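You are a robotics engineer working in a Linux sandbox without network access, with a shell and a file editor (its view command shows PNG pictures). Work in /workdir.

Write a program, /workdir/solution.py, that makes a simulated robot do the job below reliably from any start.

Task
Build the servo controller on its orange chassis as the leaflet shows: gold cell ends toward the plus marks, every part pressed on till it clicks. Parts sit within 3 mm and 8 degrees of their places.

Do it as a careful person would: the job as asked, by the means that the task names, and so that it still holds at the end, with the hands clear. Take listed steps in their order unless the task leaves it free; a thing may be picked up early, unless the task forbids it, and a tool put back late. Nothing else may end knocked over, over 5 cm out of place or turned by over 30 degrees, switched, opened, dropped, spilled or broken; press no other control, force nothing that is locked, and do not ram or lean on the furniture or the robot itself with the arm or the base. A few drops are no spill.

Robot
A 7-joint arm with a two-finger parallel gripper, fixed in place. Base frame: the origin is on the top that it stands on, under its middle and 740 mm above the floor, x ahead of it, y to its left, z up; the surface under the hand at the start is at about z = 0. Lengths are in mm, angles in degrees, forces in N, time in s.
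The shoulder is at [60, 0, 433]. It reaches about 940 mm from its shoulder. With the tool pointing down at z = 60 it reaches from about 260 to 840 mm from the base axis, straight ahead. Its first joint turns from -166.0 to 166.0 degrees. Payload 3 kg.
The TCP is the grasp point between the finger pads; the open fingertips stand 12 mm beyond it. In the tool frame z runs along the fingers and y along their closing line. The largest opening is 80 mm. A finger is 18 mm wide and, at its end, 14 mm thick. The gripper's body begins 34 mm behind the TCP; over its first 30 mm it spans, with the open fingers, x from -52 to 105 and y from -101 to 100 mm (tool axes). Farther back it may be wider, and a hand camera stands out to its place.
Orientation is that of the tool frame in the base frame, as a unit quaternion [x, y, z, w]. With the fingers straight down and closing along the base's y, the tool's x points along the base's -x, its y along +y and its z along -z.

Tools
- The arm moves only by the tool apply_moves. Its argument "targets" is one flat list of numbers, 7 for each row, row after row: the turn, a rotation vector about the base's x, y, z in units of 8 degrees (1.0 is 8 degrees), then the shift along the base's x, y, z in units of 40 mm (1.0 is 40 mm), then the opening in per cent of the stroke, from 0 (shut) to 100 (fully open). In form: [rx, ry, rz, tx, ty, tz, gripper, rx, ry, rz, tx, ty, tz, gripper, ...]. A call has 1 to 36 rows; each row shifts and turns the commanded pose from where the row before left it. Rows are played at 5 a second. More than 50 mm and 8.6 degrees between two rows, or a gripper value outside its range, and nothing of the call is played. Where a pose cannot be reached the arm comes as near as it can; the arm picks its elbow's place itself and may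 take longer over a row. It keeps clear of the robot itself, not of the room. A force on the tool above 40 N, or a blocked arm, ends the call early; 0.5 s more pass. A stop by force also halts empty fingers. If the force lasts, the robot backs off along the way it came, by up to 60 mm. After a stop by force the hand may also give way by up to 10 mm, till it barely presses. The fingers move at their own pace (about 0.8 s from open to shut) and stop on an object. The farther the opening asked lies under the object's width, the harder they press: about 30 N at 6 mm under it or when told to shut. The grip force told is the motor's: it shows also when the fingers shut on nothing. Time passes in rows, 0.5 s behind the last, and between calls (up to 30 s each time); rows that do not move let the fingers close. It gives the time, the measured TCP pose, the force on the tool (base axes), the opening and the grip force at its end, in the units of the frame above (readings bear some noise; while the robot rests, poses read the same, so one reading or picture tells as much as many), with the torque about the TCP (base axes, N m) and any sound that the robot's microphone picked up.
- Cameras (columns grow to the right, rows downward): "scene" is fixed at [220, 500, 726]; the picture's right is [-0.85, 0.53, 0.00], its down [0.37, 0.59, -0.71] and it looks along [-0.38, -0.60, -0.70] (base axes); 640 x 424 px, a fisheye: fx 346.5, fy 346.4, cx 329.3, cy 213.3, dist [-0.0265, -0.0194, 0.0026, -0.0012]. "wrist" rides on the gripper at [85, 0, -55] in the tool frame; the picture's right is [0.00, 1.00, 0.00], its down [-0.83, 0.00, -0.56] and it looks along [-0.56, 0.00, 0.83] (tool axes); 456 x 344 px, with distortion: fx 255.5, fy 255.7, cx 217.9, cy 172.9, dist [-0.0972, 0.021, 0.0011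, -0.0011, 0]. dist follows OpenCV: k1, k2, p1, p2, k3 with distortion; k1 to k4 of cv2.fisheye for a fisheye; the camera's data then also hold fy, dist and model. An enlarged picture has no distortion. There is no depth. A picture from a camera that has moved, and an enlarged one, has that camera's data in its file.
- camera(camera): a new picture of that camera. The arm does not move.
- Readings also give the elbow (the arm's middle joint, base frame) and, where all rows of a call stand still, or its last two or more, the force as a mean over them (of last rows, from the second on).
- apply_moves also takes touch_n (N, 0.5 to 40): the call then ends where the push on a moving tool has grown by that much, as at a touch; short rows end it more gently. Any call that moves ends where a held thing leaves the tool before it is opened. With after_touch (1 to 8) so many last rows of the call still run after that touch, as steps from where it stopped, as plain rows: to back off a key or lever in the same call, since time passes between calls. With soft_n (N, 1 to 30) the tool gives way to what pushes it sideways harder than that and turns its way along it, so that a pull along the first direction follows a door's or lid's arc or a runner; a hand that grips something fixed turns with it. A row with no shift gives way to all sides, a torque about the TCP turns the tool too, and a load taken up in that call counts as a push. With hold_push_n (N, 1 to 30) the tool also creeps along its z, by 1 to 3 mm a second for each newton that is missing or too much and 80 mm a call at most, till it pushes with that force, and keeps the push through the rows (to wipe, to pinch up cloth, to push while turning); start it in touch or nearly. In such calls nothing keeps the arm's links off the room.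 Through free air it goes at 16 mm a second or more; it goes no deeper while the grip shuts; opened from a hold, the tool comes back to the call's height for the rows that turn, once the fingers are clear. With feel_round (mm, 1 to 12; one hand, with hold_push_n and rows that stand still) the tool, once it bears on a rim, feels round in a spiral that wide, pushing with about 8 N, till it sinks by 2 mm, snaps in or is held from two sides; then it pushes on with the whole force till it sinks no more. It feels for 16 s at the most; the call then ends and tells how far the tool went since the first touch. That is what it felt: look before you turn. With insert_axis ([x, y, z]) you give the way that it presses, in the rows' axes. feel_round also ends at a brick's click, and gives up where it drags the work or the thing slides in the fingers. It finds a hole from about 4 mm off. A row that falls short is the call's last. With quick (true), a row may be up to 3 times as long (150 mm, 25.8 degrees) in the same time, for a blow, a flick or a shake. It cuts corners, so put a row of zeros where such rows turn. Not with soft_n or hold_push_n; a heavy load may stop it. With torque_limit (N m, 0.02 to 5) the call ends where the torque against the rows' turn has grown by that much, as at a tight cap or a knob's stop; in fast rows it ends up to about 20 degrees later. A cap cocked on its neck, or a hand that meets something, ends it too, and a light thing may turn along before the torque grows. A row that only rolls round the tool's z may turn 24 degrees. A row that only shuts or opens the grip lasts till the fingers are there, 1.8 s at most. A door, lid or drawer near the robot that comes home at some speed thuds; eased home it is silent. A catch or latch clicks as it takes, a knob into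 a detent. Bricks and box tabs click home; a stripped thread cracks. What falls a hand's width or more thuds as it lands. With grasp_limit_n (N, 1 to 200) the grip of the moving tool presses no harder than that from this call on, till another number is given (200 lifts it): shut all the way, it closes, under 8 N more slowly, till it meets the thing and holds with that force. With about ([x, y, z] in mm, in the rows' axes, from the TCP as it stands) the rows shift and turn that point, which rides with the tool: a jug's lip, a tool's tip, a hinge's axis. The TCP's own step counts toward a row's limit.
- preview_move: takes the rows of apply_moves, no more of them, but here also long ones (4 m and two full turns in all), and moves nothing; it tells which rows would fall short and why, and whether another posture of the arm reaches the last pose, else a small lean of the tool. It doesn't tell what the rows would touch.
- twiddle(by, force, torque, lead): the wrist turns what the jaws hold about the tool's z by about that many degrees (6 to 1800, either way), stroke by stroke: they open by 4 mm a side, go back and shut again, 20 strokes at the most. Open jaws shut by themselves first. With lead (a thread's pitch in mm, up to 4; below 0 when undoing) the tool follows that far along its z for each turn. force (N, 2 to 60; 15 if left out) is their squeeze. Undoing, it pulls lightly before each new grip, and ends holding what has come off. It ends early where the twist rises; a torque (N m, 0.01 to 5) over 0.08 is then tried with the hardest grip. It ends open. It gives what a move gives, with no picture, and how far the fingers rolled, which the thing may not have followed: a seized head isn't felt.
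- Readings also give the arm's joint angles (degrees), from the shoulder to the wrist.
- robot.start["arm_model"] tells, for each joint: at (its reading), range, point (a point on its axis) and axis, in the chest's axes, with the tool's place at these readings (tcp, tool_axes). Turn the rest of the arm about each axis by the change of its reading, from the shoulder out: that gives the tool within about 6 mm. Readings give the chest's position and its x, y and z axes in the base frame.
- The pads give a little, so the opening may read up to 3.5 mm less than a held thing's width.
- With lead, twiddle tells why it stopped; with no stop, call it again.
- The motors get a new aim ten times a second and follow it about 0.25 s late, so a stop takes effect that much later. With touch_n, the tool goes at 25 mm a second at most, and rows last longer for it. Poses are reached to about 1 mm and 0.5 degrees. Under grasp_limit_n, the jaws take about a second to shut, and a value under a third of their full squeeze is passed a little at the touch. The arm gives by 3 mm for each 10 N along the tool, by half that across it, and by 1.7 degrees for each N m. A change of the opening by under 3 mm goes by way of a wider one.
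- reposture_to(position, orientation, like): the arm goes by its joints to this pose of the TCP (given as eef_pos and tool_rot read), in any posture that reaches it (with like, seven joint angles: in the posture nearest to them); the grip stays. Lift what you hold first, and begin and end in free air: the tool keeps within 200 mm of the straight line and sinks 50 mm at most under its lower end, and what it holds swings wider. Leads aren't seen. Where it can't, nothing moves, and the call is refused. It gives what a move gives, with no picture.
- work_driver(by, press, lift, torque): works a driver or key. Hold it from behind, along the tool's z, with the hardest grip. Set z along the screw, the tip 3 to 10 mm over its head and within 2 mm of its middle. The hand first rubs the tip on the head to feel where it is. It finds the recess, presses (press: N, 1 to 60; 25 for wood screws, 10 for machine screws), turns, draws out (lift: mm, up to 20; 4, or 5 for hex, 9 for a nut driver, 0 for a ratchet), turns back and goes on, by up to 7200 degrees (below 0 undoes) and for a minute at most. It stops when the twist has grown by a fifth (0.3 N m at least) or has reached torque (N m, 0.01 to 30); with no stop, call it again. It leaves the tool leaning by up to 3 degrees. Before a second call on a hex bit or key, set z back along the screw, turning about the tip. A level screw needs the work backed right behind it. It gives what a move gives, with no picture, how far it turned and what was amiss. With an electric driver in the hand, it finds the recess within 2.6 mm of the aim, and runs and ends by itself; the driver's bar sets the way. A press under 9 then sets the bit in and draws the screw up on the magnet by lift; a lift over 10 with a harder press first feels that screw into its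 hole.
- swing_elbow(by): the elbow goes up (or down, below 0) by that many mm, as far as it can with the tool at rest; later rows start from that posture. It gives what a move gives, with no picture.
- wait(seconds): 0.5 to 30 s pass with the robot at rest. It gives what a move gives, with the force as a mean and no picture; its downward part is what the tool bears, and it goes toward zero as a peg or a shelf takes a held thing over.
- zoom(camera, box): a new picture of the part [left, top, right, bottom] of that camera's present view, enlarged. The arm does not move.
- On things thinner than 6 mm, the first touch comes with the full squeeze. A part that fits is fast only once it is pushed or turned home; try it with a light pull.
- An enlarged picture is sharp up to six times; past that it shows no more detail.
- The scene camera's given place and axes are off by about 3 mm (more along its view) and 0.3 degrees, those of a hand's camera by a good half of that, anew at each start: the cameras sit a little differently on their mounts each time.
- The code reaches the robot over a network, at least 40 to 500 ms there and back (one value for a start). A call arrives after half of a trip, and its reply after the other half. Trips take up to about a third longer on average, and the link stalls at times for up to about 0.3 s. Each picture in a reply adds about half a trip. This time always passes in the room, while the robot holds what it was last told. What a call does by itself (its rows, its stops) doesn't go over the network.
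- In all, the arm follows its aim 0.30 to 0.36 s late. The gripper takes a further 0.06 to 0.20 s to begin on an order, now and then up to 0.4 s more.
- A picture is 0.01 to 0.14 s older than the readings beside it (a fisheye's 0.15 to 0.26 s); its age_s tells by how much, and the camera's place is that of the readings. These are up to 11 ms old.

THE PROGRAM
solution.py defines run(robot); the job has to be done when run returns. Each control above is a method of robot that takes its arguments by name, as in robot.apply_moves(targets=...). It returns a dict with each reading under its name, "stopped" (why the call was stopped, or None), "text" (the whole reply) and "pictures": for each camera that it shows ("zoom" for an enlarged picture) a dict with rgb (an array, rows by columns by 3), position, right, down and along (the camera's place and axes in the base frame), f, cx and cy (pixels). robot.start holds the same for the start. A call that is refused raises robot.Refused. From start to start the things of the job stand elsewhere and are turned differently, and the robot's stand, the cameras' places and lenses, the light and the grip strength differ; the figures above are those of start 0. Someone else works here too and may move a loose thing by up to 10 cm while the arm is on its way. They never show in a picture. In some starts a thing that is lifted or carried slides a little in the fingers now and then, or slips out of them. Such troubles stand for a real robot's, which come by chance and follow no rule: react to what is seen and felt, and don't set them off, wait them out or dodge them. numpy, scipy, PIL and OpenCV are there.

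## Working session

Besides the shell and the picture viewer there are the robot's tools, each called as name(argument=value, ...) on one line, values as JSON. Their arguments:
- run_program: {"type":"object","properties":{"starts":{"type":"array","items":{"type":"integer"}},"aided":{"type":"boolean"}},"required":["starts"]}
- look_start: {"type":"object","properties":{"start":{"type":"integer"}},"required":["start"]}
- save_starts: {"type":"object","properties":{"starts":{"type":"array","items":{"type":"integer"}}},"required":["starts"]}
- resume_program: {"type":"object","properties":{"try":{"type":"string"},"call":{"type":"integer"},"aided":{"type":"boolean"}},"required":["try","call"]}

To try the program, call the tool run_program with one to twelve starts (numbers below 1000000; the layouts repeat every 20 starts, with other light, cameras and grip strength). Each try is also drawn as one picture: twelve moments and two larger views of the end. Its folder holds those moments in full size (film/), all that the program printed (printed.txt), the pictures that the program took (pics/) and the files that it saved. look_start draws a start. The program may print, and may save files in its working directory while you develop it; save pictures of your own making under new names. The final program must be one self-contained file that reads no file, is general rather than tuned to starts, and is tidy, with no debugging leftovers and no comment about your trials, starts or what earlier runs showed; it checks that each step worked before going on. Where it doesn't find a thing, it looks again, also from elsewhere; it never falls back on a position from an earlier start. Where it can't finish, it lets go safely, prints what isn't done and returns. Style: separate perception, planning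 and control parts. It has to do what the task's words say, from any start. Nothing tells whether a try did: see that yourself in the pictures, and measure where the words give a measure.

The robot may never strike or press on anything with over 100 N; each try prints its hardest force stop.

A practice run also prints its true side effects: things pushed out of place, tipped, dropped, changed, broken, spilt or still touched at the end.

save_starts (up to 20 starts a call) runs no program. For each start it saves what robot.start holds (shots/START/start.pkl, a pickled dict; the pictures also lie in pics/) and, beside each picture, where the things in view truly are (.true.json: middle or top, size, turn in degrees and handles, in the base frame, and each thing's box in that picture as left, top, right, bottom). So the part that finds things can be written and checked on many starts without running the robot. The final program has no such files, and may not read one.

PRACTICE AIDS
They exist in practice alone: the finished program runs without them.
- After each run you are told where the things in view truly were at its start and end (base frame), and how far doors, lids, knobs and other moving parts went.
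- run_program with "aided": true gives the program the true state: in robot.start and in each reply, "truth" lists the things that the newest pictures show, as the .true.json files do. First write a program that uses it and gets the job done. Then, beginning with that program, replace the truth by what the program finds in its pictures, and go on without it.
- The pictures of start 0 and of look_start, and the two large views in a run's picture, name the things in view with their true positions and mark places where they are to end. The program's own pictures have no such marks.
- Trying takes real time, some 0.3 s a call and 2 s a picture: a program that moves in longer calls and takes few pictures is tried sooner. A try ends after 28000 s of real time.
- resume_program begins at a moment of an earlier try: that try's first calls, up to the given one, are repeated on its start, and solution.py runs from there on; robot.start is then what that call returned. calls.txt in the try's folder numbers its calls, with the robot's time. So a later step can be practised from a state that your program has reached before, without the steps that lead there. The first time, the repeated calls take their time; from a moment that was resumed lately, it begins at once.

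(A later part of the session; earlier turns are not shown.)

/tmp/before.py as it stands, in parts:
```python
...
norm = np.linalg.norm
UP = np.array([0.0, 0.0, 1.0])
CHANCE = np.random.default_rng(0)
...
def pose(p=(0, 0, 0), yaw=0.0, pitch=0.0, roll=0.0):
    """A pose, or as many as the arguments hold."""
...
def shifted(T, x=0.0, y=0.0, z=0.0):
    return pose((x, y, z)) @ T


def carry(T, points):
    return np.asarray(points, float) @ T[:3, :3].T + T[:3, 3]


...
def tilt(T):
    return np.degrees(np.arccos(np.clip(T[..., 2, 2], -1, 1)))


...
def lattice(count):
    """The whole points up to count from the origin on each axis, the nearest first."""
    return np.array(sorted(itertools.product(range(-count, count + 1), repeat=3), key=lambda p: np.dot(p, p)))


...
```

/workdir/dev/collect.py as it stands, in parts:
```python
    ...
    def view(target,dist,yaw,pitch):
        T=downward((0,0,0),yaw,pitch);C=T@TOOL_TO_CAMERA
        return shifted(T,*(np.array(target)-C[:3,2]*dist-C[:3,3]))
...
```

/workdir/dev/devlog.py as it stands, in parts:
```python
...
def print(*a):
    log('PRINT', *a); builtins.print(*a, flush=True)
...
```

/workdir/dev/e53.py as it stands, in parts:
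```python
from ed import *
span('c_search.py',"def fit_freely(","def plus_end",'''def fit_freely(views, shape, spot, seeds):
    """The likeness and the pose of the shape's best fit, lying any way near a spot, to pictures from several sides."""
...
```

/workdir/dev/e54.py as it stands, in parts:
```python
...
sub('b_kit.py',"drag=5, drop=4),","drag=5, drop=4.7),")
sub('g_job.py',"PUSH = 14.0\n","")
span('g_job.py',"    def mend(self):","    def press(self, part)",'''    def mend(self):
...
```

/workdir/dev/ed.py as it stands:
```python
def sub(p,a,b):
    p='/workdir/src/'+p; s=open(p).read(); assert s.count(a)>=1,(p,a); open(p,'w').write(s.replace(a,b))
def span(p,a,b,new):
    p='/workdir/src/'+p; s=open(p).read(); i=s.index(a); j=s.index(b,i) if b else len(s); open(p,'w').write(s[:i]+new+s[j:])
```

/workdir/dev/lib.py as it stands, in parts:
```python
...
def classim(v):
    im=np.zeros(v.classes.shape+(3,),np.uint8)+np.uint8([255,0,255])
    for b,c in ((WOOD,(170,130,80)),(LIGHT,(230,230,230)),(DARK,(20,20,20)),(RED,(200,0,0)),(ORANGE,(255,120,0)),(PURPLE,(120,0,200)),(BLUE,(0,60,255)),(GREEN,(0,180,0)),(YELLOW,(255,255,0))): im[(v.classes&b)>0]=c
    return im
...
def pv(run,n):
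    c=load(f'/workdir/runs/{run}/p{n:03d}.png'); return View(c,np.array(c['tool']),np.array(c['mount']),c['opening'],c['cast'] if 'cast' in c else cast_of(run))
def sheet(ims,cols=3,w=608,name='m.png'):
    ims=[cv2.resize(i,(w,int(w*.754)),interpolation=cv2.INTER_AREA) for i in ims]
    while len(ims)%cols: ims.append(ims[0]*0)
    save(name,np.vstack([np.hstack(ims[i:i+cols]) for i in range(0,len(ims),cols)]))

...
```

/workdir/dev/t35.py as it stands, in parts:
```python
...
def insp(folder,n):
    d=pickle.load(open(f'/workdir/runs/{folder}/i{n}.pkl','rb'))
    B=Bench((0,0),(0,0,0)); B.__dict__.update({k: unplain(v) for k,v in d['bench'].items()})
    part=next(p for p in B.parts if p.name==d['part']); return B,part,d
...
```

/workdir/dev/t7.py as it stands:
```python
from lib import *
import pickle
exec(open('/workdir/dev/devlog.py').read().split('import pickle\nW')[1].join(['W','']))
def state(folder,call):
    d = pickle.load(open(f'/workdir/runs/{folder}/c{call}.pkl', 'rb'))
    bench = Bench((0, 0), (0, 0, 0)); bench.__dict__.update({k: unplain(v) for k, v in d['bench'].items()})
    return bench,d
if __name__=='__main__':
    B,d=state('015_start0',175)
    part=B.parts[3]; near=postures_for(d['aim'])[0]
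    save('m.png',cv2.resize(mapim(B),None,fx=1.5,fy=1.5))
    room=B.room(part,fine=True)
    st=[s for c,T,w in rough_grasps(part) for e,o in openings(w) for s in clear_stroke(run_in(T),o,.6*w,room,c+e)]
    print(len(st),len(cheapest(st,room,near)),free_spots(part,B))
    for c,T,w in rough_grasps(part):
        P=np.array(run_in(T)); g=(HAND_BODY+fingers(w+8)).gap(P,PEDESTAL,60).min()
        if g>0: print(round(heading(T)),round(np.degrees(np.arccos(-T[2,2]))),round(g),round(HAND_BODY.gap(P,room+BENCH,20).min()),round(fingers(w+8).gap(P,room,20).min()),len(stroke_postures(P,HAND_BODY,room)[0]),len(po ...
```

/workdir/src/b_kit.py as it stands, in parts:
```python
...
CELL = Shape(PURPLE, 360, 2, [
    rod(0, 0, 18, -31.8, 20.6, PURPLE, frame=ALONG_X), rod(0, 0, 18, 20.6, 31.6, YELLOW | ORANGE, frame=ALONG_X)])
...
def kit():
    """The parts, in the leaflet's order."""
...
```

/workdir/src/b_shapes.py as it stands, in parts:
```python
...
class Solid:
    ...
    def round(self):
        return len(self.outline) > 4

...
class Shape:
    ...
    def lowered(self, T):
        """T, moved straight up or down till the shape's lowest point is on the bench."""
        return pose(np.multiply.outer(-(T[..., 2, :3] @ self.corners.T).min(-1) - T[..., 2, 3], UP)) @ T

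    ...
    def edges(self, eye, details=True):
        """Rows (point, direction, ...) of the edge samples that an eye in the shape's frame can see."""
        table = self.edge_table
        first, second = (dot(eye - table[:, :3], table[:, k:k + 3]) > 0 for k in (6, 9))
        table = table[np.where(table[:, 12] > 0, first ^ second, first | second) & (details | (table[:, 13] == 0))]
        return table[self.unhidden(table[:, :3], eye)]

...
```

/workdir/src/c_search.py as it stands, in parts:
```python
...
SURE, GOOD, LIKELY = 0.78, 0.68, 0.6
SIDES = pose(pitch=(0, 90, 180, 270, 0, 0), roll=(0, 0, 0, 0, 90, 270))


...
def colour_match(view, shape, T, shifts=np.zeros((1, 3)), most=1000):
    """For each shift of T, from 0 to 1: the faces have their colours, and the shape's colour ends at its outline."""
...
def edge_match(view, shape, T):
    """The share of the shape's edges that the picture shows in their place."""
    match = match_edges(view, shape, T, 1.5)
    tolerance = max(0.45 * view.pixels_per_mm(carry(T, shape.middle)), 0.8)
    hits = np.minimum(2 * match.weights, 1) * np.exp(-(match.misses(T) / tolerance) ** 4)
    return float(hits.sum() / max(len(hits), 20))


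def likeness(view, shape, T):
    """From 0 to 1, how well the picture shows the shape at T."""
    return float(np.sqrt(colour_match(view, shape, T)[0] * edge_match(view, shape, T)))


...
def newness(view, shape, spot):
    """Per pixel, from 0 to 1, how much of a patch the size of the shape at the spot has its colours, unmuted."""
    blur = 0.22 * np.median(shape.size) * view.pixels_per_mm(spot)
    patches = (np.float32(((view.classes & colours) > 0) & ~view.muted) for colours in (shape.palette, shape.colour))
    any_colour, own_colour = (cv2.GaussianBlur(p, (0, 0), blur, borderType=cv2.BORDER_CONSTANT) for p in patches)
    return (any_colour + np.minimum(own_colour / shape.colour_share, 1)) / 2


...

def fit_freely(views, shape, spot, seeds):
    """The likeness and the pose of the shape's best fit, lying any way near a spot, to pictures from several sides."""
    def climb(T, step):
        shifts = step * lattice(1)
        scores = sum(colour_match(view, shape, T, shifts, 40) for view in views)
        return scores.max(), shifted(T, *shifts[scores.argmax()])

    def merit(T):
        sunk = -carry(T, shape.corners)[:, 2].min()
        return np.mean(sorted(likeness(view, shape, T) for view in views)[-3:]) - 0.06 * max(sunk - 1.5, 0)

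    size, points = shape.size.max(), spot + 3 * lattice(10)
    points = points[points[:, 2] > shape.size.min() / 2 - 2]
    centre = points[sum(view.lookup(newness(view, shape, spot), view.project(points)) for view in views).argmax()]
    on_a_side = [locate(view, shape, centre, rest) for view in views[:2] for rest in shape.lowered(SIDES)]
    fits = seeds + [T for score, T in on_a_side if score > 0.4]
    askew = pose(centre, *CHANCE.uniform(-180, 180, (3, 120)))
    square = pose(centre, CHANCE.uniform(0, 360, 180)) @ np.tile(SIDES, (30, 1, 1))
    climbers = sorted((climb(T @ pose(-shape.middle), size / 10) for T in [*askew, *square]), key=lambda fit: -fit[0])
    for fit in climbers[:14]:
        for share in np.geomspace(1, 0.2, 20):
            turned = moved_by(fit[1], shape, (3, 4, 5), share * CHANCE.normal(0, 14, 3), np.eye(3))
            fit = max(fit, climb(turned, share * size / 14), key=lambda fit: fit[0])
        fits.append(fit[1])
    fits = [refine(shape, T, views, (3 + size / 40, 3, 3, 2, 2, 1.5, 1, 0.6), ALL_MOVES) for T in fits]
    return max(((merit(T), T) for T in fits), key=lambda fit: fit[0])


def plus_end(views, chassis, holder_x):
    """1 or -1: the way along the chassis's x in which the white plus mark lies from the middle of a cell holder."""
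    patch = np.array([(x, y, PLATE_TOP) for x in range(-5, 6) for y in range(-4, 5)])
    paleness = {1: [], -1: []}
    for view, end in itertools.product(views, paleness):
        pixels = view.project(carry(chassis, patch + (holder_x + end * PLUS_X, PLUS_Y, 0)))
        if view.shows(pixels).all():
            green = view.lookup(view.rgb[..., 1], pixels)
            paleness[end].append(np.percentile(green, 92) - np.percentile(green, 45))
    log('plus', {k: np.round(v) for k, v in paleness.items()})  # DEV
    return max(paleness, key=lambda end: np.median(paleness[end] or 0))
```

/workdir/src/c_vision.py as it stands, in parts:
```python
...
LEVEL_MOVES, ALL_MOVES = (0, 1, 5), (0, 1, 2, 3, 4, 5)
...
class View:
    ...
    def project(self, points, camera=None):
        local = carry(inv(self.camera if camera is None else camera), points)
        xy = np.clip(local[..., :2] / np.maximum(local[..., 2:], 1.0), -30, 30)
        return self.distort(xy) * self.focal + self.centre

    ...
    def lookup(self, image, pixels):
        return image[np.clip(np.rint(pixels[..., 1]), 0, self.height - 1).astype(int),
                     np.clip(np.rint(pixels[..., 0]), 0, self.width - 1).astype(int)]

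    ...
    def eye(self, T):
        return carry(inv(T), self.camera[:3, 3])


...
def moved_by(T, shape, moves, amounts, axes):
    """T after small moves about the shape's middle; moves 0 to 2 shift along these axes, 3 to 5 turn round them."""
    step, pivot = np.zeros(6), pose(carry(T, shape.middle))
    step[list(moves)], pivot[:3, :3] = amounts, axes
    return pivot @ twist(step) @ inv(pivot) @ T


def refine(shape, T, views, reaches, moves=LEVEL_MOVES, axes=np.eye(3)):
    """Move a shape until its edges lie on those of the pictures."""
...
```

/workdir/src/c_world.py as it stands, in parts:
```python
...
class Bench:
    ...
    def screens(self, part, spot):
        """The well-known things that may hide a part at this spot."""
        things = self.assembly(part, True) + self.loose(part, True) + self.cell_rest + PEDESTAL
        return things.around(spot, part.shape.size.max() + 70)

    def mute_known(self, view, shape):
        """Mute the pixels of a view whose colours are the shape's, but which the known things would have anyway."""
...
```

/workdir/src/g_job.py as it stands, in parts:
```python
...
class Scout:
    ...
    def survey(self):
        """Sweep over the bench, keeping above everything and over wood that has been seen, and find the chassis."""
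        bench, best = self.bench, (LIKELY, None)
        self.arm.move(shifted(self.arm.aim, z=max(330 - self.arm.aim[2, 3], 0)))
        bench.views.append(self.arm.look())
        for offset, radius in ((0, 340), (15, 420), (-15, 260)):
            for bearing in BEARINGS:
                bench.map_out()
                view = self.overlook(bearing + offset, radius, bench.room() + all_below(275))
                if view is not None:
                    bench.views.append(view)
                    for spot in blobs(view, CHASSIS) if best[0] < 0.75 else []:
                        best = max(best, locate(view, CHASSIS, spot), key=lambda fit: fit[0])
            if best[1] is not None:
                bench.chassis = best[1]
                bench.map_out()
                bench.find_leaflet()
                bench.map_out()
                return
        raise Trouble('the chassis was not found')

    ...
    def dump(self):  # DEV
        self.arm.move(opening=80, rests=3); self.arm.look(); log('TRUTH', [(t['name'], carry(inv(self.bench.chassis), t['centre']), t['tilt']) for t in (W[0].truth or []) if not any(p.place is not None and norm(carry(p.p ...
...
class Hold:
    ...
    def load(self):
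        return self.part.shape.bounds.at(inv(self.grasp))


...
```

```bash
cd /workdir/dev; cat t35.py t39.py; cat lib.py | head -60; grep -n "seek\|inspect" ../runs/044_start88/log.txt | head -14 | cut -c1-200; ls ../runs/*/i*.pkl | wc -l
```

```text
from t7 import *
def insp(folder,n):
    d=pickle.load(open(f'/workdir/runs/{folder}/i{n}.pkl','rb'))
    B=Bench((0,0),(0,0,0)); B.__dict__.update({k: unplain(v) for k,v in d['bench'].items()})
    part=next(p for p in B.parts if p.name==d['part']); return B,part,d
if __name__=='__main__':
    print([round(s.colour_share,2) for s in (BOARD,DISPLAY,DRIVER,RELAY,FUSE,TERMINAL,BUZZER,KNOB,CELL,HOOD)])
    r='039_start52'
    for i,ns,true in ((125,(114,115,116,117,126),(382,-176)),(271,(262,263,272),(310,-279)),(421,(412,413,422,423),(-54,-372))):
        B,part,d=insp(r,i); part.last_seen=pose(np.r_[true,0]+(20,20,0))
        for n in ns:
            v=pv(r,n)
            if not v.distortion.any(): continue
            B.mute_known(v,part.shape)
            L=sorted([B.lead(part,s,p,v.camera[:3,3]) for s,p in new_patches(v,part.shape)],key=lambda l:-l[0])[:4]
            print(n,[(round(float(s),2),round(norm(p[:2]-true))) for s,p in L])
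    for i in (256,405,421,78,100):
        B,part,d=insp(r,i); views=[pv(r,n) for n in d['pics']]
        for v in views: v.screens=B.screens(part,d['spot']); B.mute_known(v,part.shape)
        s,T=fit_freely(views,part.shape,d['spot'],[]); print(i,d['spot'],round(s,2),carry(T,part.shape.middle),tilt(T))
from t35 import *
import time
def test(r,i,n=1):
    B,part,d=insp(r,i); views=[pv(r,n) for n in d['pics']][::-1]
    for v in views: v.screens=B.screens(part,d['spot']); B.mute_known(v,part.shape)
    name={'hood':'controller hood','first cell':'lithium cell','second cell':'lithium cell'}.get(part.name,part.name)
    t=min((x for x in d['truth'] if x['name']==name),key=lambda x:norm(x['centre']-d['spot']))
    for _ in range(n):
        t0=time.time(); s,T=fit_freely(views,part.shape,d['spot'],[]); print(r,i,part.name,round(s,2),carry(T,part.shape.middle)-t['centre'],round(tilt(T)),t['tilt'],round(time.time()-t0),flush=True)
if __name__=='__main__':
    for r,i in (('040_start57',131),('040_start57',190),('039_start52',421),('039_start52',256),('040_start56',164),('040_start56',180),('040_start58',133),('040_start55',132)): test(r,i,2)
import glob, json, sys, time
for f in ('a_geometry','b_shapes','b_kit','c_vision','c_search','c_world','d_arm','e_plan'):
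    try: exec(compile(open(f'/workdir/src/{f}.py').read(),f,'exec'))
    except FileNotFoundError: pass
from util import load, save
np.set_printoptions(precision=2,suppress=True,linewidth=170)
def mk(p,mount=np.eye(4),opening=80):
    c=load(p); v=View(c,mount)
    if 'dist' in c: v=View(c,mount,v.given@inv(TOOL_TO_CAMERA),opening)
    return v
def draw(v,shape,T,im=None,k=2,col=(0,255,255)):
    if im is None: im=cv2.resize(v.rgb,None,fx=k,fy=k,interpolation=cv2.INTER_CUBIC)
    for u in v.project(carry(T,shape.edges(v.eye(T))[:,:3])): cv2.circle(im,tuple(np.clip(((u+.5)*k-.5)*8,-1e5,1e5).round().astype(int).tolist()),8,col,-1,cv2.LINE_AA,3)
    return im
def dims(shape,obs,reach=1.0,show=None):
    """obs: list of (T,[views]); estimates plane offsets with free level poses"""
    cols={};A=[];b=[];w=[]
    def col(k): return cols.setdefault(k,len(cols))
    for oi,(T,views) in enumerate(obs):
        for v in views:
            m=match_edges(v,shape,T,reach); r=m.misses(T); P=carry(T,m.rows[:,:3]); u0=v.project(P)
            G=np.stack([dot(v.project(P+e*.01)-u0,m.normals)/.01 for e in T[:3,:3].T],-1)
            for i,row in enumerate(m.rows):
                s=shape.solids[int(row[14])];e={}
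                if row[12]: N=np.array([row[6:9]]);D=N.T
                else: N=np.array([row[6:9],row[9:12]]);D=np.linalg.pinv(N)
                for n,d in zip(N,D.T):
                    nl=s.frame[:3,:3].T@n; ax=abs(nl).argmax()
                    if s.round and abs(nl[2])<.5:
                        e[col((int(row[14]),'r'))]=G[i]@d
                        if not np.allclose(s.outline.mean(0),0): e[col((int(row[14]),'cx'))]=G[i]@d*nl[0];e[col((int(row[14]),'cy'))]=G[i]@d*nl[1]
                    else: e[col((int(row[14]),'xyz'[ax]+'-+'[int(nl[ax]>0)]))]=G[i]@d
                A.append(e);b.append(-r[i]);w.append(m.weights[i])
    M=np.zeros((len(A),len(cols)))
    for i,e in enumerate(A):
        for k,x in e.items(): M[i,k]=x
    b=np.array(b);w=np.array(w);x=np.zeros(len(cols))
    for sp in (6,4,2,1.5,1,1):
        ww=w/(1+((M@x-b)/sp)**2)**2; H=(M.T*ww)@M; x=np.linalg.solve(H+np.eye(len(x))*2,(M.T*ww)@b)
    for i,s in enumerate(shape.solids):
        if show and i not in show: continue
        base={'x-':s.outline[:,0].min(),'x+':s.outline[:,0].max(),'y-':s.outline[:,1].min(),'y+':s.outline[:,1].max(),'z-':s.low,'z+':s.high,'r':np.ptp(s.outline[:,0])/2,'cx':s.outline[:,0].mean(),'cy':s.outline[:,1].mean()}
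        print('  ',i,' '.join(f"{k}{base[k]:.1f}>{base[k]+x[cols[i,k]]*(-1 if k[-1]=='-' else 1):.2f}" for k in base if (i,k) in cols and H[cols[i,k],cols[i,k]]>15))
def classim(v):
    im=np.zeros(v.classes.shape+(3,),np.uint8)+np.uint8([255,0,255])
    for b,c in ((WOOD,(170,130,80)),(LIGHT,(230,230,230)),(DARK,(20,20,20)),(RED,(200,0,0)),(ORANGE,(255,120,0)),(PURPLE,(120,0,200)),(BLUE,(0,60,255)),(GREEN,(0,180,0)),(YELLOW,(255,255,0))): im[(v.classes&b)>0]=c
    return im
def mapim(B):
    im=cv2.resize(np.where(B.wood[...,None],np.uint8([200,170,120]),np.uint8([90,90,90])),None,fx=2,fy=2,interpolation=cv2.INTER_NEAREST)
    for boxes,c in ((B.walls,(255,255,255)),(B.leaflet,(0,255,255)),(B.strangers,(255,0,0)),(B.assembly()+B.loose(),(0,0,255)),(OWN_BODY,(0,0,0))):
        for f,h in zip(boxes.frames,boxes.halves):
            P=carry(f,np.array(list(itertools.product((1,-1),repeat=3)))*h)
            u=((P[:,:2]-GRID[0,0,:2])/GRID_STEP*2+1).astype(np.int32)
            cv2.polylines(im,[cv2.convexHull(u)],True,c,1)
            if boxes is B.strangers: cv2.putText(im,f'{2*h[2]:.0f}',tuple(u.mean(0).astype(int).tolist()),0,.33,(255,255,0))
    return im
def log(*a): print(*a)
def pv(run,n):
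    c=load(f'/workdir/runs/{run}/p{n:03d}.png'); return View(c,np.array(c['tool']),np.array(c['mount']),c['opening'],c['cast'] if 'cast' in c else cast_of(run))
def sheet(ims,cols=3,w=608,name='m.png'):
25:[58]   seek main board [(0.97, array([323., 188.,  26.])), (0.6, array([320., 176.,  27.])), (0.38, array([410., 238.,  26.]))]
26:[66]   inspect 0.35 [330.1 186.8  80.4] tilt 91 T[ -8.1  -0.8 -26.4] yaw -120.9 tilt 4 cpu 32
27:[67]   seek main board [(0.44, array([418., 238.,  26.])), (0.38, array([410., 238.,  26.])), (-0.29, array([-102.,  290.,   26.]))]
28:[68]   seek main board [(0.44, array([418., 238.,  26.])), (0.38, array([410., 238.,  26.])), (0.34, array([412., 236.,  26.]))]
29:[69]   seek main board [(0.44, array([418., 238.,  26.])), (0.38, array([410., 238.,  26.])), (0.34, array([412., 236.,  26.]))]
30:[70]   seek main board [(0.44, array([418., 238.,  26.])), (0.38, array([410., 238.,  26.])), (0.34, array([412., 236.,  26.]))]
31:[71]   seek main board [(0.44, array([418., 238.,  26.])), (0.38, array([410., 238.,  26.])), (0.34, array([410., 239.,  26.]))]
32:[72]   seek main board [(0.44, array([418., 238.,  26.])), (0.38, array([410., 238.,  26.])), (0.36, array([403., 240.,  26.]))]
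33:[73]   seek main board [(0.44, array([418., 238.,  26.])), (0.43, array([414., 234.,  26.])), (0.38, array([410., 238.,  26.]))]
34:[81]   inspect 0.31 [373.1 212.9  79.5] tilt 91 T[-51.1 -26.9 -25.5] yaw -61.2 tilt 4 cpu 51
35:[82]   seek main board [(0.13, array([191., 621.,  26.])), (0.03, array([362., 615.,  26.])), (0.0, array([283., 578.,  26.]))]
37:[82]   seek main board [(0.13, array([191., 621.,  26.])), (0.03, array([362., 615.,  26.])), (0.0, array([283., 578.,  26.]))]
38:[83]   seek main board [(0.2, array([350., 706.,  26.])), (0.13, array([191., 621.,  26.])), (0.08, array([367., 617.,  26.]))]
39:[84]   seek main board [(0.2, array([350., 706.,  26.])), (0.13, array([191., 621.,  26.])), (0.11, array([333., 703.,  26.]))]
385
```

```bash
cd /workdir/dev; nproc; free -g | head -2; cat t7.py | head -20; cat > t50.py <<'E'
"""regression set for fit_freely"""
from t35 import *
import os,glob
NAME={'hood':'controller hood','first cell':'lithium cell','second cell':'lithium cell'}
def cases():
    out=[]
    for f in sorted(glob.glob('/workdir/runs/*/i*.pkl')):
        r,i=f.split('/')[-2],int(f.split('/')[-1][1:-4])
        try: d=pickle.load(open(f,'rb'))
        except Exception as e: continue
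        if not d.get('truth') or len(d['pics'])<2 or not all(os.path.exists(f'/workdir/runs/{r}/p{n:03d}.png') for n in d['pics']): continue
        shape=next(p.shape for p in kit() if p.name==d['part'])
        t=[x for x in d['truth'] if x['name']==NAME.get(d['part'],d['part'])]
        t=min(t,key=lambda x:norm(x['centre']-d['spot'])) if t else None
        near=t is not None and norm((t['centre']-d['spot'])[:2])<10+shape.size.max()/2
        out.append((r,i,d['part'],near,None if t is None else (t['centre'],t['tilt'])))
    return out
if __name__=='__main__':
    c=cases(); pickle.dump(c,open('cases.pkl','wb'))
    import collections
    print(len(c),collections.Counter((x[2],x[3]) for x in c))
E
export OMP_NUM_THREADS=1; export PYTHONPATH=.:$PYTHONPATH; python t50.py
```

```text
2
               total        used        free      shared  buff/cache   available
Mem:               3           0           3           0           0           3
from lib import *
import pickle
exec(open('/workdir/dev/devlog.py').read().split('import pickle\nW')[1].join(['W','']))
def state(folder,call):
    d = pickle.load(open(f'/workdir/runs/{folder}/c{call}.pkl', 'rb'))
    bench = Bench((0, 0), (0, 0, 0)); bench.__dict__.update({k: unplain(v) for k, v in d['bench'].items()})
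    return bench,d
if __name__=='__main__':
    B,d=state('015_start0',175)
    part=B.parts[3]; near=postures_for(d['aim'])[0]
    save('m.png',cv2.resize(mapim(B),None,fx=1.5,fy=1.5))
    room=B.room(part,fine=True)
    st=[s for c,T,w in rough_grasps(part) for e,o in openings(w) for s in clear_stroke(run_in(T),o,.6*w,room,c+e)]
    print(len(st),len(cheapest(st,room,near)),free_spots(part,B))
    for c,T,w in rough_grasps(part):
        P=np.array(run_in(T)); g=(HAND_BODY+fingers(w+8)).gap(P,PEDESTAL,60).min()
        if g>0: print(round(heading(T)),round(np.degrees(np.arccos(-T[2,2]))),round(g),round(HAND_BODY.gap(P,room+BENCH,20).min()),round(fingers(w+8).gap(P,room,20).min()),len(stroke_postures(P,HAND_BODY,room)[0]),len(postures_for(T)))Traceback (most recent call last):
  File "/workdir/dev/t50.py", line 2, in <module>
    from t35 import *
  File "/workdir/dev/t35.py", line 1, in <module>
    from t7 import *
  File "/workdir/dev/t7.py", line 3, in <module>
    exec(open('/workdir/dev/devlog.py').read().split('import pickle\nW')[1].join(['W','']))
    ~~~~^^^^^^^^^^^^^^^^^^^^^^^^^^^^^^^^^^^^^^^^^^^^^^^^^^^^^^^^^^^^^^^^^^^^^^^^^^^^^^^^^^^
  File "<string>", line 59, in <module>
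NameError: name 'Fitter' is not defined. Did you mean: 'filter'?
```

```bash
cd /workdir/dev; export OMP_NUM_THREADS=1; export PYTHONPATH=.:$PYTHONPATH; sed -i "s/\[1\].join(\['W',''\]))/[1].split('_fit_plain')[0].join(['W','']))/" t7.py; python t50.py
```

```text
368 Counter({('driver module', np.False_): 160, ('first cell', np.False_): 67, ('knob', np.False_): 24, ('buzzer', np.True_): 18, ('buzzer', np.False_): 17, ('driver module', np.True_): 16, ('fuse', np.True_): 13, ('main board', np.True_): 11, ('hood', np.True_): 8, ('first cell', np.True_): 7, ('second cell', np.True_): 5, ('main board', np.False_): 5, ('display module', np.True_): 4, ('knob', np.True_): 4, ('relay', np.True_): 4, ('terminal block', np.True_): 3, ('hood', np.False_): 2})
```

```bash
cd /workdir/dev; export OMP_NUM_THREADS=1; export PYTHONPATH=.:$PYTHONPATH; cat > t51.py <<'E'
from t50 import *
from multiprocessing import Pool
def one(c):
    r,i,name,near,t=c
    B,part,d=insp(r,i); views=[pv(r,n) for n in d['pics']][::-1]
    for v in views: v.screens=B.screens(part,d['spot']); B.mute_known(v,part.shape)
    t0=time.process_time(); s,T=fit_freely(views,part.shape,d['spot'],[])
    e=norm(carry(T,part.shape.middle)-t[0]) if t else 999
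    return r,i,name,near,round(s,2),round(e,1),round(float(tilt(T))),t and t[1],t and round(t[0][2]),round(time.process_time()-t0)
if __name__=='__main__':
    C=[c for c in pickle.load(open('cases.pkl','rb')) if c[3] and (len(sys.argv)<3 or any(a in c[2] for a in sys.argv[2:]))]
    with Pool(2) as p: R=p.map(one,C,1)
    pickle.dump(R,open(sys.argv[1]+'.pkl','wb'))
    bad=[x for x in R if x[4]<0.65 or x[5]>3.5]
    for x in bad: print(*x)
    print(len(R),'bad',len(bad),'cpu',np.mean([x[-1] for x in R]))
E
time python t51.py base
```

```text
039_start52 1060 first cell True 0.71 65.3 176 0 9 5
039_start52 1180 knob True 0.35 54.6 164 0 75 4
039_start52 1216 knob True 0.54 56.2 142 0 75 4
039_start52 1233 knob True 0.57 16.3 163 17 52 5
039_start52 78 main board True 0.46 24.5 88 2 52 16
041_start64 182 buzzer True 0.58 4.0 5 180 36 4
043_start75 105 driver module True 0.45 26.8 93 0 30 7
043_start75 255 driver module True 0.47 14.3 88 0 30 7
043_start75 409 driver module True 0.42 25.6 87 0 30 7
043_start75 520 driver module True 0.51 15.7 92 0 30 8
043_start75 705 driver module True 0.47 23.1 87 0 30 7
043_start75 849 driver module True 0.45 12.8 60 0 30 8
043_start75 957 driver module True 0.46 17.0 42 0 30 8
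044_start88 105 main board True 0.34 56.8 91 4 54 13
044_start88 136 main board True 0.32 30.3 90 4 54 13
044_start88 149 main board True 0.4 29.5 88 4 54 14
044_start88 175 main board True 0.65 5.5 10 4 54 17
044_start88 66 main board True 0.35 27.6 91 4 54 13
044_start88 928 first cell True -0.62 11.6 87 0 9 4
93 bad 19 cpu 7.365591397849462
real	7m7.069s
user	13m58.062s
sys	0m0.538s
```

```bash
cd /workdir; grep -v -E 'seek |plus|Could not' runs/043_start75/log.txt | cut -c1-200 | sed -n '14,60p'; wc -l runs/043_start75/log.txt;  tail -3 runs/043_start75/log.txt | cut -c1-200; ls runs/043_start75 | grep -v '^[pi][0-9]'; grep -c "Trouble with" runs/043_start75/log.txt; grep -v -E 'seek |plus|Could not' runs/039_start52/log.txt | grep -B4 -A3 "\[78\]   insp" | cut -c1-200
```

```text
[62] == main board  cpu 11 call 89
[64]  hover 0.78 33 71 [ 23.  26.   9. 158.  49.  -5.  95.] T[-0.3 -3.5  0.4] yaw 0.2 tilt 0
[66]   z [-0.   0.   0.1] 0.79
[68]   shut 55.0 [ 0.3 -0.3  0.6] [-0.2  0.2 -0. ] [-0.  -0.1  0.1] 0.69 T[ 0.5  0.  -0.4] yaw -0.1 tilt 0 in tool [ 0.4  0.  14.7] 0.0
[68]  seat 13 [-39.  25.  17. 148. 137. -10. 110.] centred by [-0. -0.  0.]
[68]   in    [-0.4 -0.2 -2.5] [-4.   0.1 -3.8]
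[68]     call 141 snap None [-0.  -0.5  5.7]
[68]    force before/after 2.6 [-0.  -0.5  5.7] z 7.9
[68]   press main board [-0.4 -0.1  0.9] [-0.  -0.5  5.7] 1
[68] == display module  cpu 13 call 142
[70]  hover 0.92 13 43 [  1.  24.   6. 158.  58.  -3.  16.] T[ 0.2 -0.2  0.5] yaw -0.7 tilt 0
[72]   z [-0.1  0.3  0.6] 0.91
[74]   shut 26.8 [-0.5  0.3 -0. ] [ 0.2 -0.2 -0. ] [ 0. -0.  0.] 0.88 T[ 0.6  0.2 -0.5] yaw 0.5 tilt 0 in tool [-0.8  0.  21.2] -0.0
[74]  seat 8 [-31.  19.  26. 158. 119.  -9. -36.] centred by [ 0. -0.  0.]
[74]   in    [-0.6 -0.3 -2.9] [-0.9 -0.1 -0.2]
[74]     call 189 snap None [ 0.3 -0.2  1.4]
[74]    force before/after 1.9 [ 0.3 -0.2  1.4] z 8.0
[74]   press display module [ 0.1 -0.3  1. ] [ 0.3 -0.2  1.4] 1
[74] == driver module  cpu 14 call 190
[76]  hover 0.87 27 47 [-31.  50.  50. 146. 132. -20. -75.] T[0.3 0.7 0.5] yaw -0.6 tilt 0
[78]   z [ 0.  -0.1  0.1] 0.84
[80]   shut 30.9 [ 0.5 -0.4 -0.2] [ 0.2 -0.1  0. ] [-0.  0.  0.] 0.84 T[ 0.9 -0.1 -0.1] yaw -0.3 tilt 0 in tool [-2.9 -0.  19.1] -0.0
[80]  park at [308. 176.] lean 26
[80]     call 209 None stopped in row 10: the force on the tool changed by as much as was asked; the commanded pose now lie [1.4 0.2 0.7]
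[82]  hover 0.78 14 37 [ 26.  30.  21. 144. 127. -13.  -9.] T[0.  1.  0.6] yaw -0.3 tilt 0
[84]   z [ 0.1 -0.1 -0.4] 0.87
[86]   shut 21.3 [0.1 0.3 0.2] [ 0.4 -0.6  0. ] [ 0.  -0.1  0.1] 0.86 T[ 0.8  0.2 -0.5] yaw -0.0 tilt 0 in tool [-1.2  0.  23.1] -0.0
[86]     call 231 None the held thing left the tool; the commanded pose is now the measured one [-0.1 -0.6  0.4]
[86] PRINT Trouble with the driver module: the arm was stopped: the held thing left the tool; the commanded pose is now the measured one.
[86] PRINT The driver module is no longer in the fingers.
[87] TRUTH [('driver module', array([-115.1,   65.2,   29.9]), 0)]
[96]   inspect 0.3 [ 238.5 -156.1   16.6] tilt 92 T[ 96.5 121.1  13.4] yaw -39.0 tilt 0 cpu 28
[97] DEV [-30.3   1.6  20.8 146.7  40.1  49.2 -53.8] [ -9.9   1.6   0.4 146.5  40.6  49.7 -54.3]
[105]   inspect 0.48 [325.6 -26.4  11.1] tilt 92 T[ 9.4 -8.6 18.9] yaw -63.8 tilt 0 cpu 37
[110] REFUSED 70 [ -80.5  -54.8   94.4  164.3 -129.9  -19.2   44.4] [-97.8 -15.6  86.5 158.7 -89.3   6.1 -32.8] it found no way there; nothing moved 79.7
[110] REFUSED 23 [ -80.5  -54.8   94.4  164.3 -129.9  -19.2   44.4] [ -89.1  -35.2   90.5  161.5 -109.6   -6.5    5.8] it found no way there; nothing moved 79.7
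[110] REFUSED 8 [ -84.4  -46.9   95.   161.7 -129.8  -14.4   39.2] [ -86.3  -41.7   91.8  162.4 -116.4  -10.8   18.7] it found no way there; nothing moved 79.7
[110] REFUSED 8 [ -87.8  -41.4   95.8  158.9 -130.1  -11.    35.4] [ -89.1  -35.2   90.5  161.5 -109.6   -6.5    5.8] it found no way there; nothing moved 79.7
[114]   inspect 0.48 [ 294.8 -120.8   41.4] tilt 4 T[ 40.2  85.8 -11.4] yaw 4.4 tilt 0 cpu 46
[123]   inspect 0.17 [239.5 -76.6  34.3] tilt 44 T[95.5 41.6 -4.3] yaw -59.1 tilt 0 cpu 54
[133]   inspect 0.25 [ 237.8 -233.1   27.1] tilt 82 T[ 97.2 198.1   2.9] yaw -83.7 tilt 0 cpu 62
[142]   inspect 0.39 [ 309.9 -116.5   29.4] tilt 32 T[25.1 81.5  0.6] yaw -2.2 tilt 0 cpu 71
[151]   inspect 0.3 [ 236.1 -153.7   19.9] tilt 83 T[ 98.9 118.7  10.1] yaw -12.4 tilt 0 cpu 79
[160]   inspect 0.57 [ 296.1 -172.9   27.8] tilt 5 T[ 38.9 137.9   2.2] yaw -85.1 tilt 0 cpu 87
[168]   inspect 0.23 [236.6 -71.1  28.5] tilt 113 T[98.4 36.1  1.5] yaw -83.6 tilt 0 cpu 94
[178]   inspect 0.48 [ 295.9 -115.9   25.3] tilt 12 T[39.1 80.9  4.7] yaw 4.0 tilt 0 cpu 103
[187]   inspect 0.17 [240.3 -74.7  17.9] tilt 83 T[94.7 39.7 12.1] yaw -62.2 tilt 0 cpu 111
286 runs/043_start75/log.txt
[991]   inspect 0.64 [ 295.2 -179.5   24. ] tilt 83 T[ 39.8 144.5   6. ] yaw -83.0 tilt 0 cpu 1033
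[991] PRINT Trouble with the driver module: there is no room to take it.
[991] PRINT Trouble with the driver module: there is no room to take it.
bench.pkl
c142.pkl
c190.pkl
c89.pkl
log.txt
pics
printed.txt
solution.py
6
[68] DROP main board low [ 2.6 25.2 53.3]
[68] PRINT Trouble with the main board: dropped on purpose.
[68] PRINT The main board has slipped out of the fingers.
[69] TRUTH [('main board', array([ 2.2, 24.9, 52.1]), 2)]
[78]   inspect 0.65 [ 316.4 -101.1   51.4] tilt 3 T[-3.4 -2.9  0.6] yaw -0.1 tilt 2 cpu 24
[80]  hover 0.75 60 64 [  18.   31.  -46.  152. -113.  -19. -136.] T[-3.4 -2.9  0.6] yaw -0.1 tilt 2
[82]   z [ 0.  -0.1  0.1] 0.66
[84]   shut 55.0 [-0.1 -0.   0. ] [0.4 0.5 0. ] [0. 0. 0.] 0.56 T[-0.2  0.2 -0.4] yaw -0.4 tilt 2 in tool [ 0.9 -0.1 14.4] 180.0
```

```bash
cd /workdir/dev; export OMP_NUM_THREADS=1; export PYTHONPATH=.:$PYTHONPATH; sed -n '/^def sheet/,$p' lib.py; python - <<'E'
from t50 import *
ims=[]
for r,i in (('043_start75',105),('044_start88',66)):
    B,part,d=insp(r,i); views=[pv(r,n) for n in d['pics']][::-1]
    ims+=[v.rgb for v in views]
    for v in views: v.screens=B.screens(part,d['spot']); B.mute_known(v,part.shape)
    ims+=[np.where(v.muted[...,None],classim(v)//4+80,classim(v)).astype(np.uint8) for v in views]
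sheet(ims,4,340)
E
```

```text
def sheet(ims,cols=3,w=608,name='m.png'):
    ims=[cv2.resize(i,(w,int(w*.754)),interpolation=cv2.INTER_AREA) for i in ims]
    while len(ims)%cols: ims.append(ims[0]*0)
    save(name,np.vstack([np.hstack(ims[i:i+cols]) for i in range(0,len(ims),cols)]))

import functools
@functools.cache
def cast_of(run):
    w=WhiteBalance()
    for n in range(1,7): w.learn(load(f'/workdir/runs/{run}/p{n:03d}.png')['rgb'])
    return w.cast
```

View /workdir/dev/m.png

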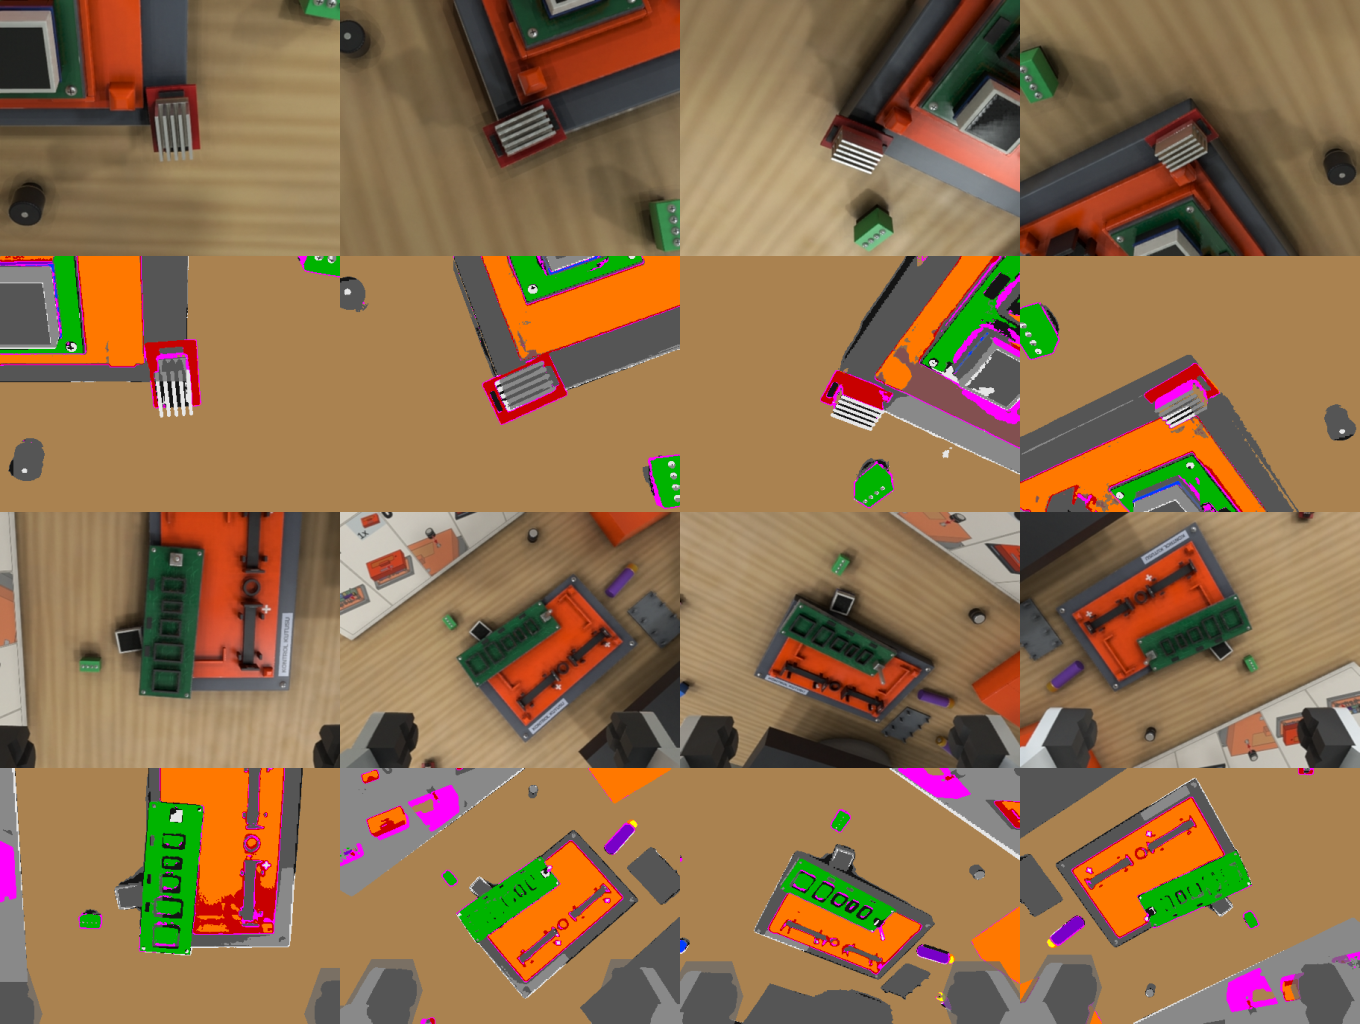

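```bash
cd /workdir/dev; export OMP_NUM_THREADS=1; export PYTHONPATH=.:$PYTHONPATH; cat > t52.py <<'E'
from t50 import *
def setup(r,i):
    B,part,d=insp(r,i); views=[pv(r,n) for n in d['pics']][::-1]
    for v in views: v.screens=B.screens(part,d['spot']); B.mute_known(v,part.shape)
    t=min((x for x in d['truth'] if x['name']==NAME.get(part.name,part.name)),key=lambda x:norm(x['centre']-d['spot']))
    return B,part,d,views,t
if __name__=='__main__':
  for r,i in (('043_start75',105),('043_start75',255),('044_start88',66),('044_start88',136),('039_start52',78),('041_start64',182),('044_start88',928)):
    B,part,d,views,t=setup(r,i); shape=part.shape; spot=d['spot']
    points=spot+3*lattice(10); points = points[points[:, 2] > shape.size.min() / 2 - 2]
    centre = points[sum(view.lookup(newness(view, shape, spot), view.project(points)) for view in views).argmax()]
    T=pose(t['centre'],t['yaw'])@pose(-shape.middle)
    T=refine(shape,T,views,(3,2,1.5,1,.6),ALL_MOVES)
    print(r,i,part.name,'spot',spot-t['centre'],'centre',centre-t['centre'],carry(T,shape.middle)-t['centre'],'cm',np.array([colour_match(v,shape,T)[0] for v in views]),'em',np.array([edge_match(v,shape,T) for v in views]))
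    t0=time.time(); colour_match(views[0],shape,T,3*lattice(1),40); t1=time.time(); colour_match(views[0],shape,T,3*lattice(3),40); t2=time.time();colour_match(views[0],shape,T,3*lattice(4),12); print(t1-t0,t2-t1,time.time()-t2)
E
python t52.py
```

```text
043_start75 105 driver module spot [ 6.76 -1.57 -8.78] centre [-8.24  4.43 -8.78] [ 0.33 -0.25  0.01] cm [0.85 0.71 0.63 0.63] em [0.87 0.77 0.74 0.76]
0.0016756057739257812 0.006250858306884766 0.008262872695922852
043_start75 255 driver module spot [-6.63 -7.42 -8.78] centre [  8.37   4.58 -11.78] [ 0.27 -0.42  0.41] cm [0.67 0.89 0.64 0.78] em [0.75 0.79 0.65 0.79]
0.0018846988677978516 0.006876707077026367 0.008552074432373047
044_start88 66 main board spot [  0.96   2.16 -28.5 ] centre [ -2.04 -27.84 -22.5 ] [-0.15  0.98  0.09] cm [0.94 0.77 0.79 0.91] em [0.7  0.71 0.67 0.71]
0.0039904117584228516 0.008512735366821289 0.009941577911376953
044_start88 136 main board spot [ -2.03 -15.28 -28.5 ] centre [ -5.03 -42.28 -25.5 ] [0.31 0.33 0.21] cm [0.8  0.9  0.82 0.93] em [0.63 0.77 0.67 0.8 ]
0.004303693771362305 0.010172128677368164 0.011420965194702148
039_start52 78 main board spot [ 20.04  20.52 -26.5 ] centre [ 29.04  29.52 -23.5 ] [-0.25  0.84  0.34] cm [0.89 0.89 0.78 0.89] em [0.8  0.79 0.7  0.67]
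0.003932952880859375 0.008531808853149414 0.01046609878540039
041_start64 182 buzzer spot [ 4.18 -0.72 -6.03] centre [ 1.18 -0.72  8.97] [ 0.63  0.34 -3.34] cm [0.16 0.59 0.76 0.65] em [0.66 0.44 0.5  0.56]
0.0011730194091796875 0.003790616989135742 0.006251335144042969
044_start88 928 first cell spot [-2.77 19.72 11.92] centre [ 3.23 16.72  5.92] [-0.75  0.09  0.09] cm [0.   0.   0.07 0.  ] em [0.85 0.81 0.88 0.55]
0.0012662410736083984 0.0048220157623291016 0.006927490234375
```

```bash
cd /workdir/dev; export OMP_NUM_THREADS=1; export PYTHONPATH=.:$PYTHONPATH; python - <<'E'
from ed import *
span('c_search.py','def fit_freely(','def plus_end(','''def fit_freely(views, shape, spot, seeds):
    """The likeness and the pose of the shape's best fit, lying any way near a spot, to pictures from several sides.

    It is tried on each of its sides, widely, and askew; the best guesses are improved by colour, then by their edges.
    """
    def climb(T, shifts, most=40):
        scores = sum(colour_match(view, shape, T, shifts, most) for view in views)
        return scores.max(), shifted(T, *shifts[scores.argmax()])

    def wander(T, turn):
        fit = climb(T, size / 14 * near)
        for share in np.geomspace(1, 0.2, 20):
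            turned = moved_by(fit[1], shape, (3, 4, 5), share * CHANCE.normal(0, turn, 3), np.eye(3))
            fit = max(fit, climb(turned, share * size / 14 * near), key=score_of)
        return fit[1]

    def merit(T):
        sunk = -carry(T, shape.corners)[:, 2].min()
        return np.mean(sorted(likeness(view, shape, T) for view in views)[-3:]) - 0.06 * max(sunk - 1.5, 0)

    size, points, near = shape.size.max(), spot + 3 * lattice(10), lattice(1)
    points = points[points[:, 2] > shape.size.min() / 2 - 2]
    centre = points[sum(view.lookup(newness(view, shape, spot), view.project(points)) for view in views).argmax()]
    wide = (3 + size / 22) * lattice(4)
    fits = list(seeds)
    for side in resting_sides(shape):
        rests = shape.lowered(pose(centre, np.arange(0, 360, 15)) @ side @ pose(-shape.middle))
        lift = max(centre[2] - carry(rests[0], shape.middle)[2], 0)
        shifts = (wide + lift * UP)[wide[:, 2] + lift > -2]
        guesses = sorted((climb(T, shifts, 12) for T in rests), key=score_of)
        fits += [wander(T, 5) for _, T in guesses[-3:]]
    askew = pose(centre, *CHANCE.uniform(-180, 180, (3, 120))) @ pose(-shape.middle)
    fits += [wander(T, 14) for _, T in sorted((climb(T, size / 10 * lattice(2), 20) for T in askew), key=score_of)[-10:]]
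    fits = [refine(shape, T, views, (3 + size / 40, 3, 3, 2, 2, 1.5, 1, 0.6), ALL_MOVES) for T in fits]
    return max(((merit(T), T) for T in fits), key=score_of)


def resting_sides(shape):
    """The turns that lay a shape on each of its sides, but for those that look alike."""
    return SIDES[:3 if shape.period == 0 else 4 if shape.period == 180 else 6] if shape is not CELL else SIDES[[0, 2, 4]]


''')
sub('c_search.py','SIDES = pose(pitch=(0, 90, 180, 270, 0, 0), roll=(0, 0, 0, 0, 90, 270))\n','''SIDES = pose(pitch=(0, 180, 90, 0, 270, 0), roll=(0, 0, 0, 90, 0, 270))


def score_of(fit):
    return fit[0]
''')
sub('c_search.py','key=lambda fit: fit[0]','key=score_of')
sub('g_job.py','key=lambda fit: fit[0]','key=score_of')
E
grep -n SIDES ../src/*; time python t51.py v1
```

```text
../src/c_search.py:8:SIDES = pose(pitch=(0, 180, 90, 0, 270, 0), roll=(0, 0, 0, 90, 0, 270))
../src/c_search.py:227:    return SIDES[:3 if shape.period == 0 else 4 if shape.period == 180 else 6] if shape is not CELL else SIDES[[0, 2, 4]]
039_start52 100 display module True 0.6 1.9 11 0 48 9
039_start52 1060 first cell True 0.74 65.2 1 0 9 5
039_start52 1121 hood True 0.48 18.5 179 11 46 21
039_start52 1180 knob True 0.39 52.6 152 0 75 5
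039_start52 1216 knob True 0.57 58.9 165 0 75 5
039_start52 78 main board True 0.45 28.6 90 2 52 18
041_start64 182 buzzer True 0.63 0.8 178 180 36 5
043_start75 105 driver module True 0.57 7.5 178 0 30 8
043_start75 255 driver module True 0.55 6.5 173 0 30 8
043_start75 409 driver module True 0.57 7.7 177 0 30 8
043_start75 520 driver module True 0.57 7.0 177 0 30 8
043_start75 705 driver module True 0.53 7.3 178 0 30 8
043_start76 92 main board True 0.57 1.3 2 0 26 14
044_start88 105 main board True 0.41 37.1 160 4 54 17
044_start88 136 main board True 0.39 35.1 96 4 54 17
044_start88 175 main board True 0.31 54.0 89 4 54 19
044_start88 66 main board True 0.38 27.1 98 4 54 17
044_start88 928 first cell True 0.45 0.8 11 0 9 5
93 bad 18 cpu 7.741935483870968
real	7m20.258s
user	14m26.826s
sys	0m0.474s
```

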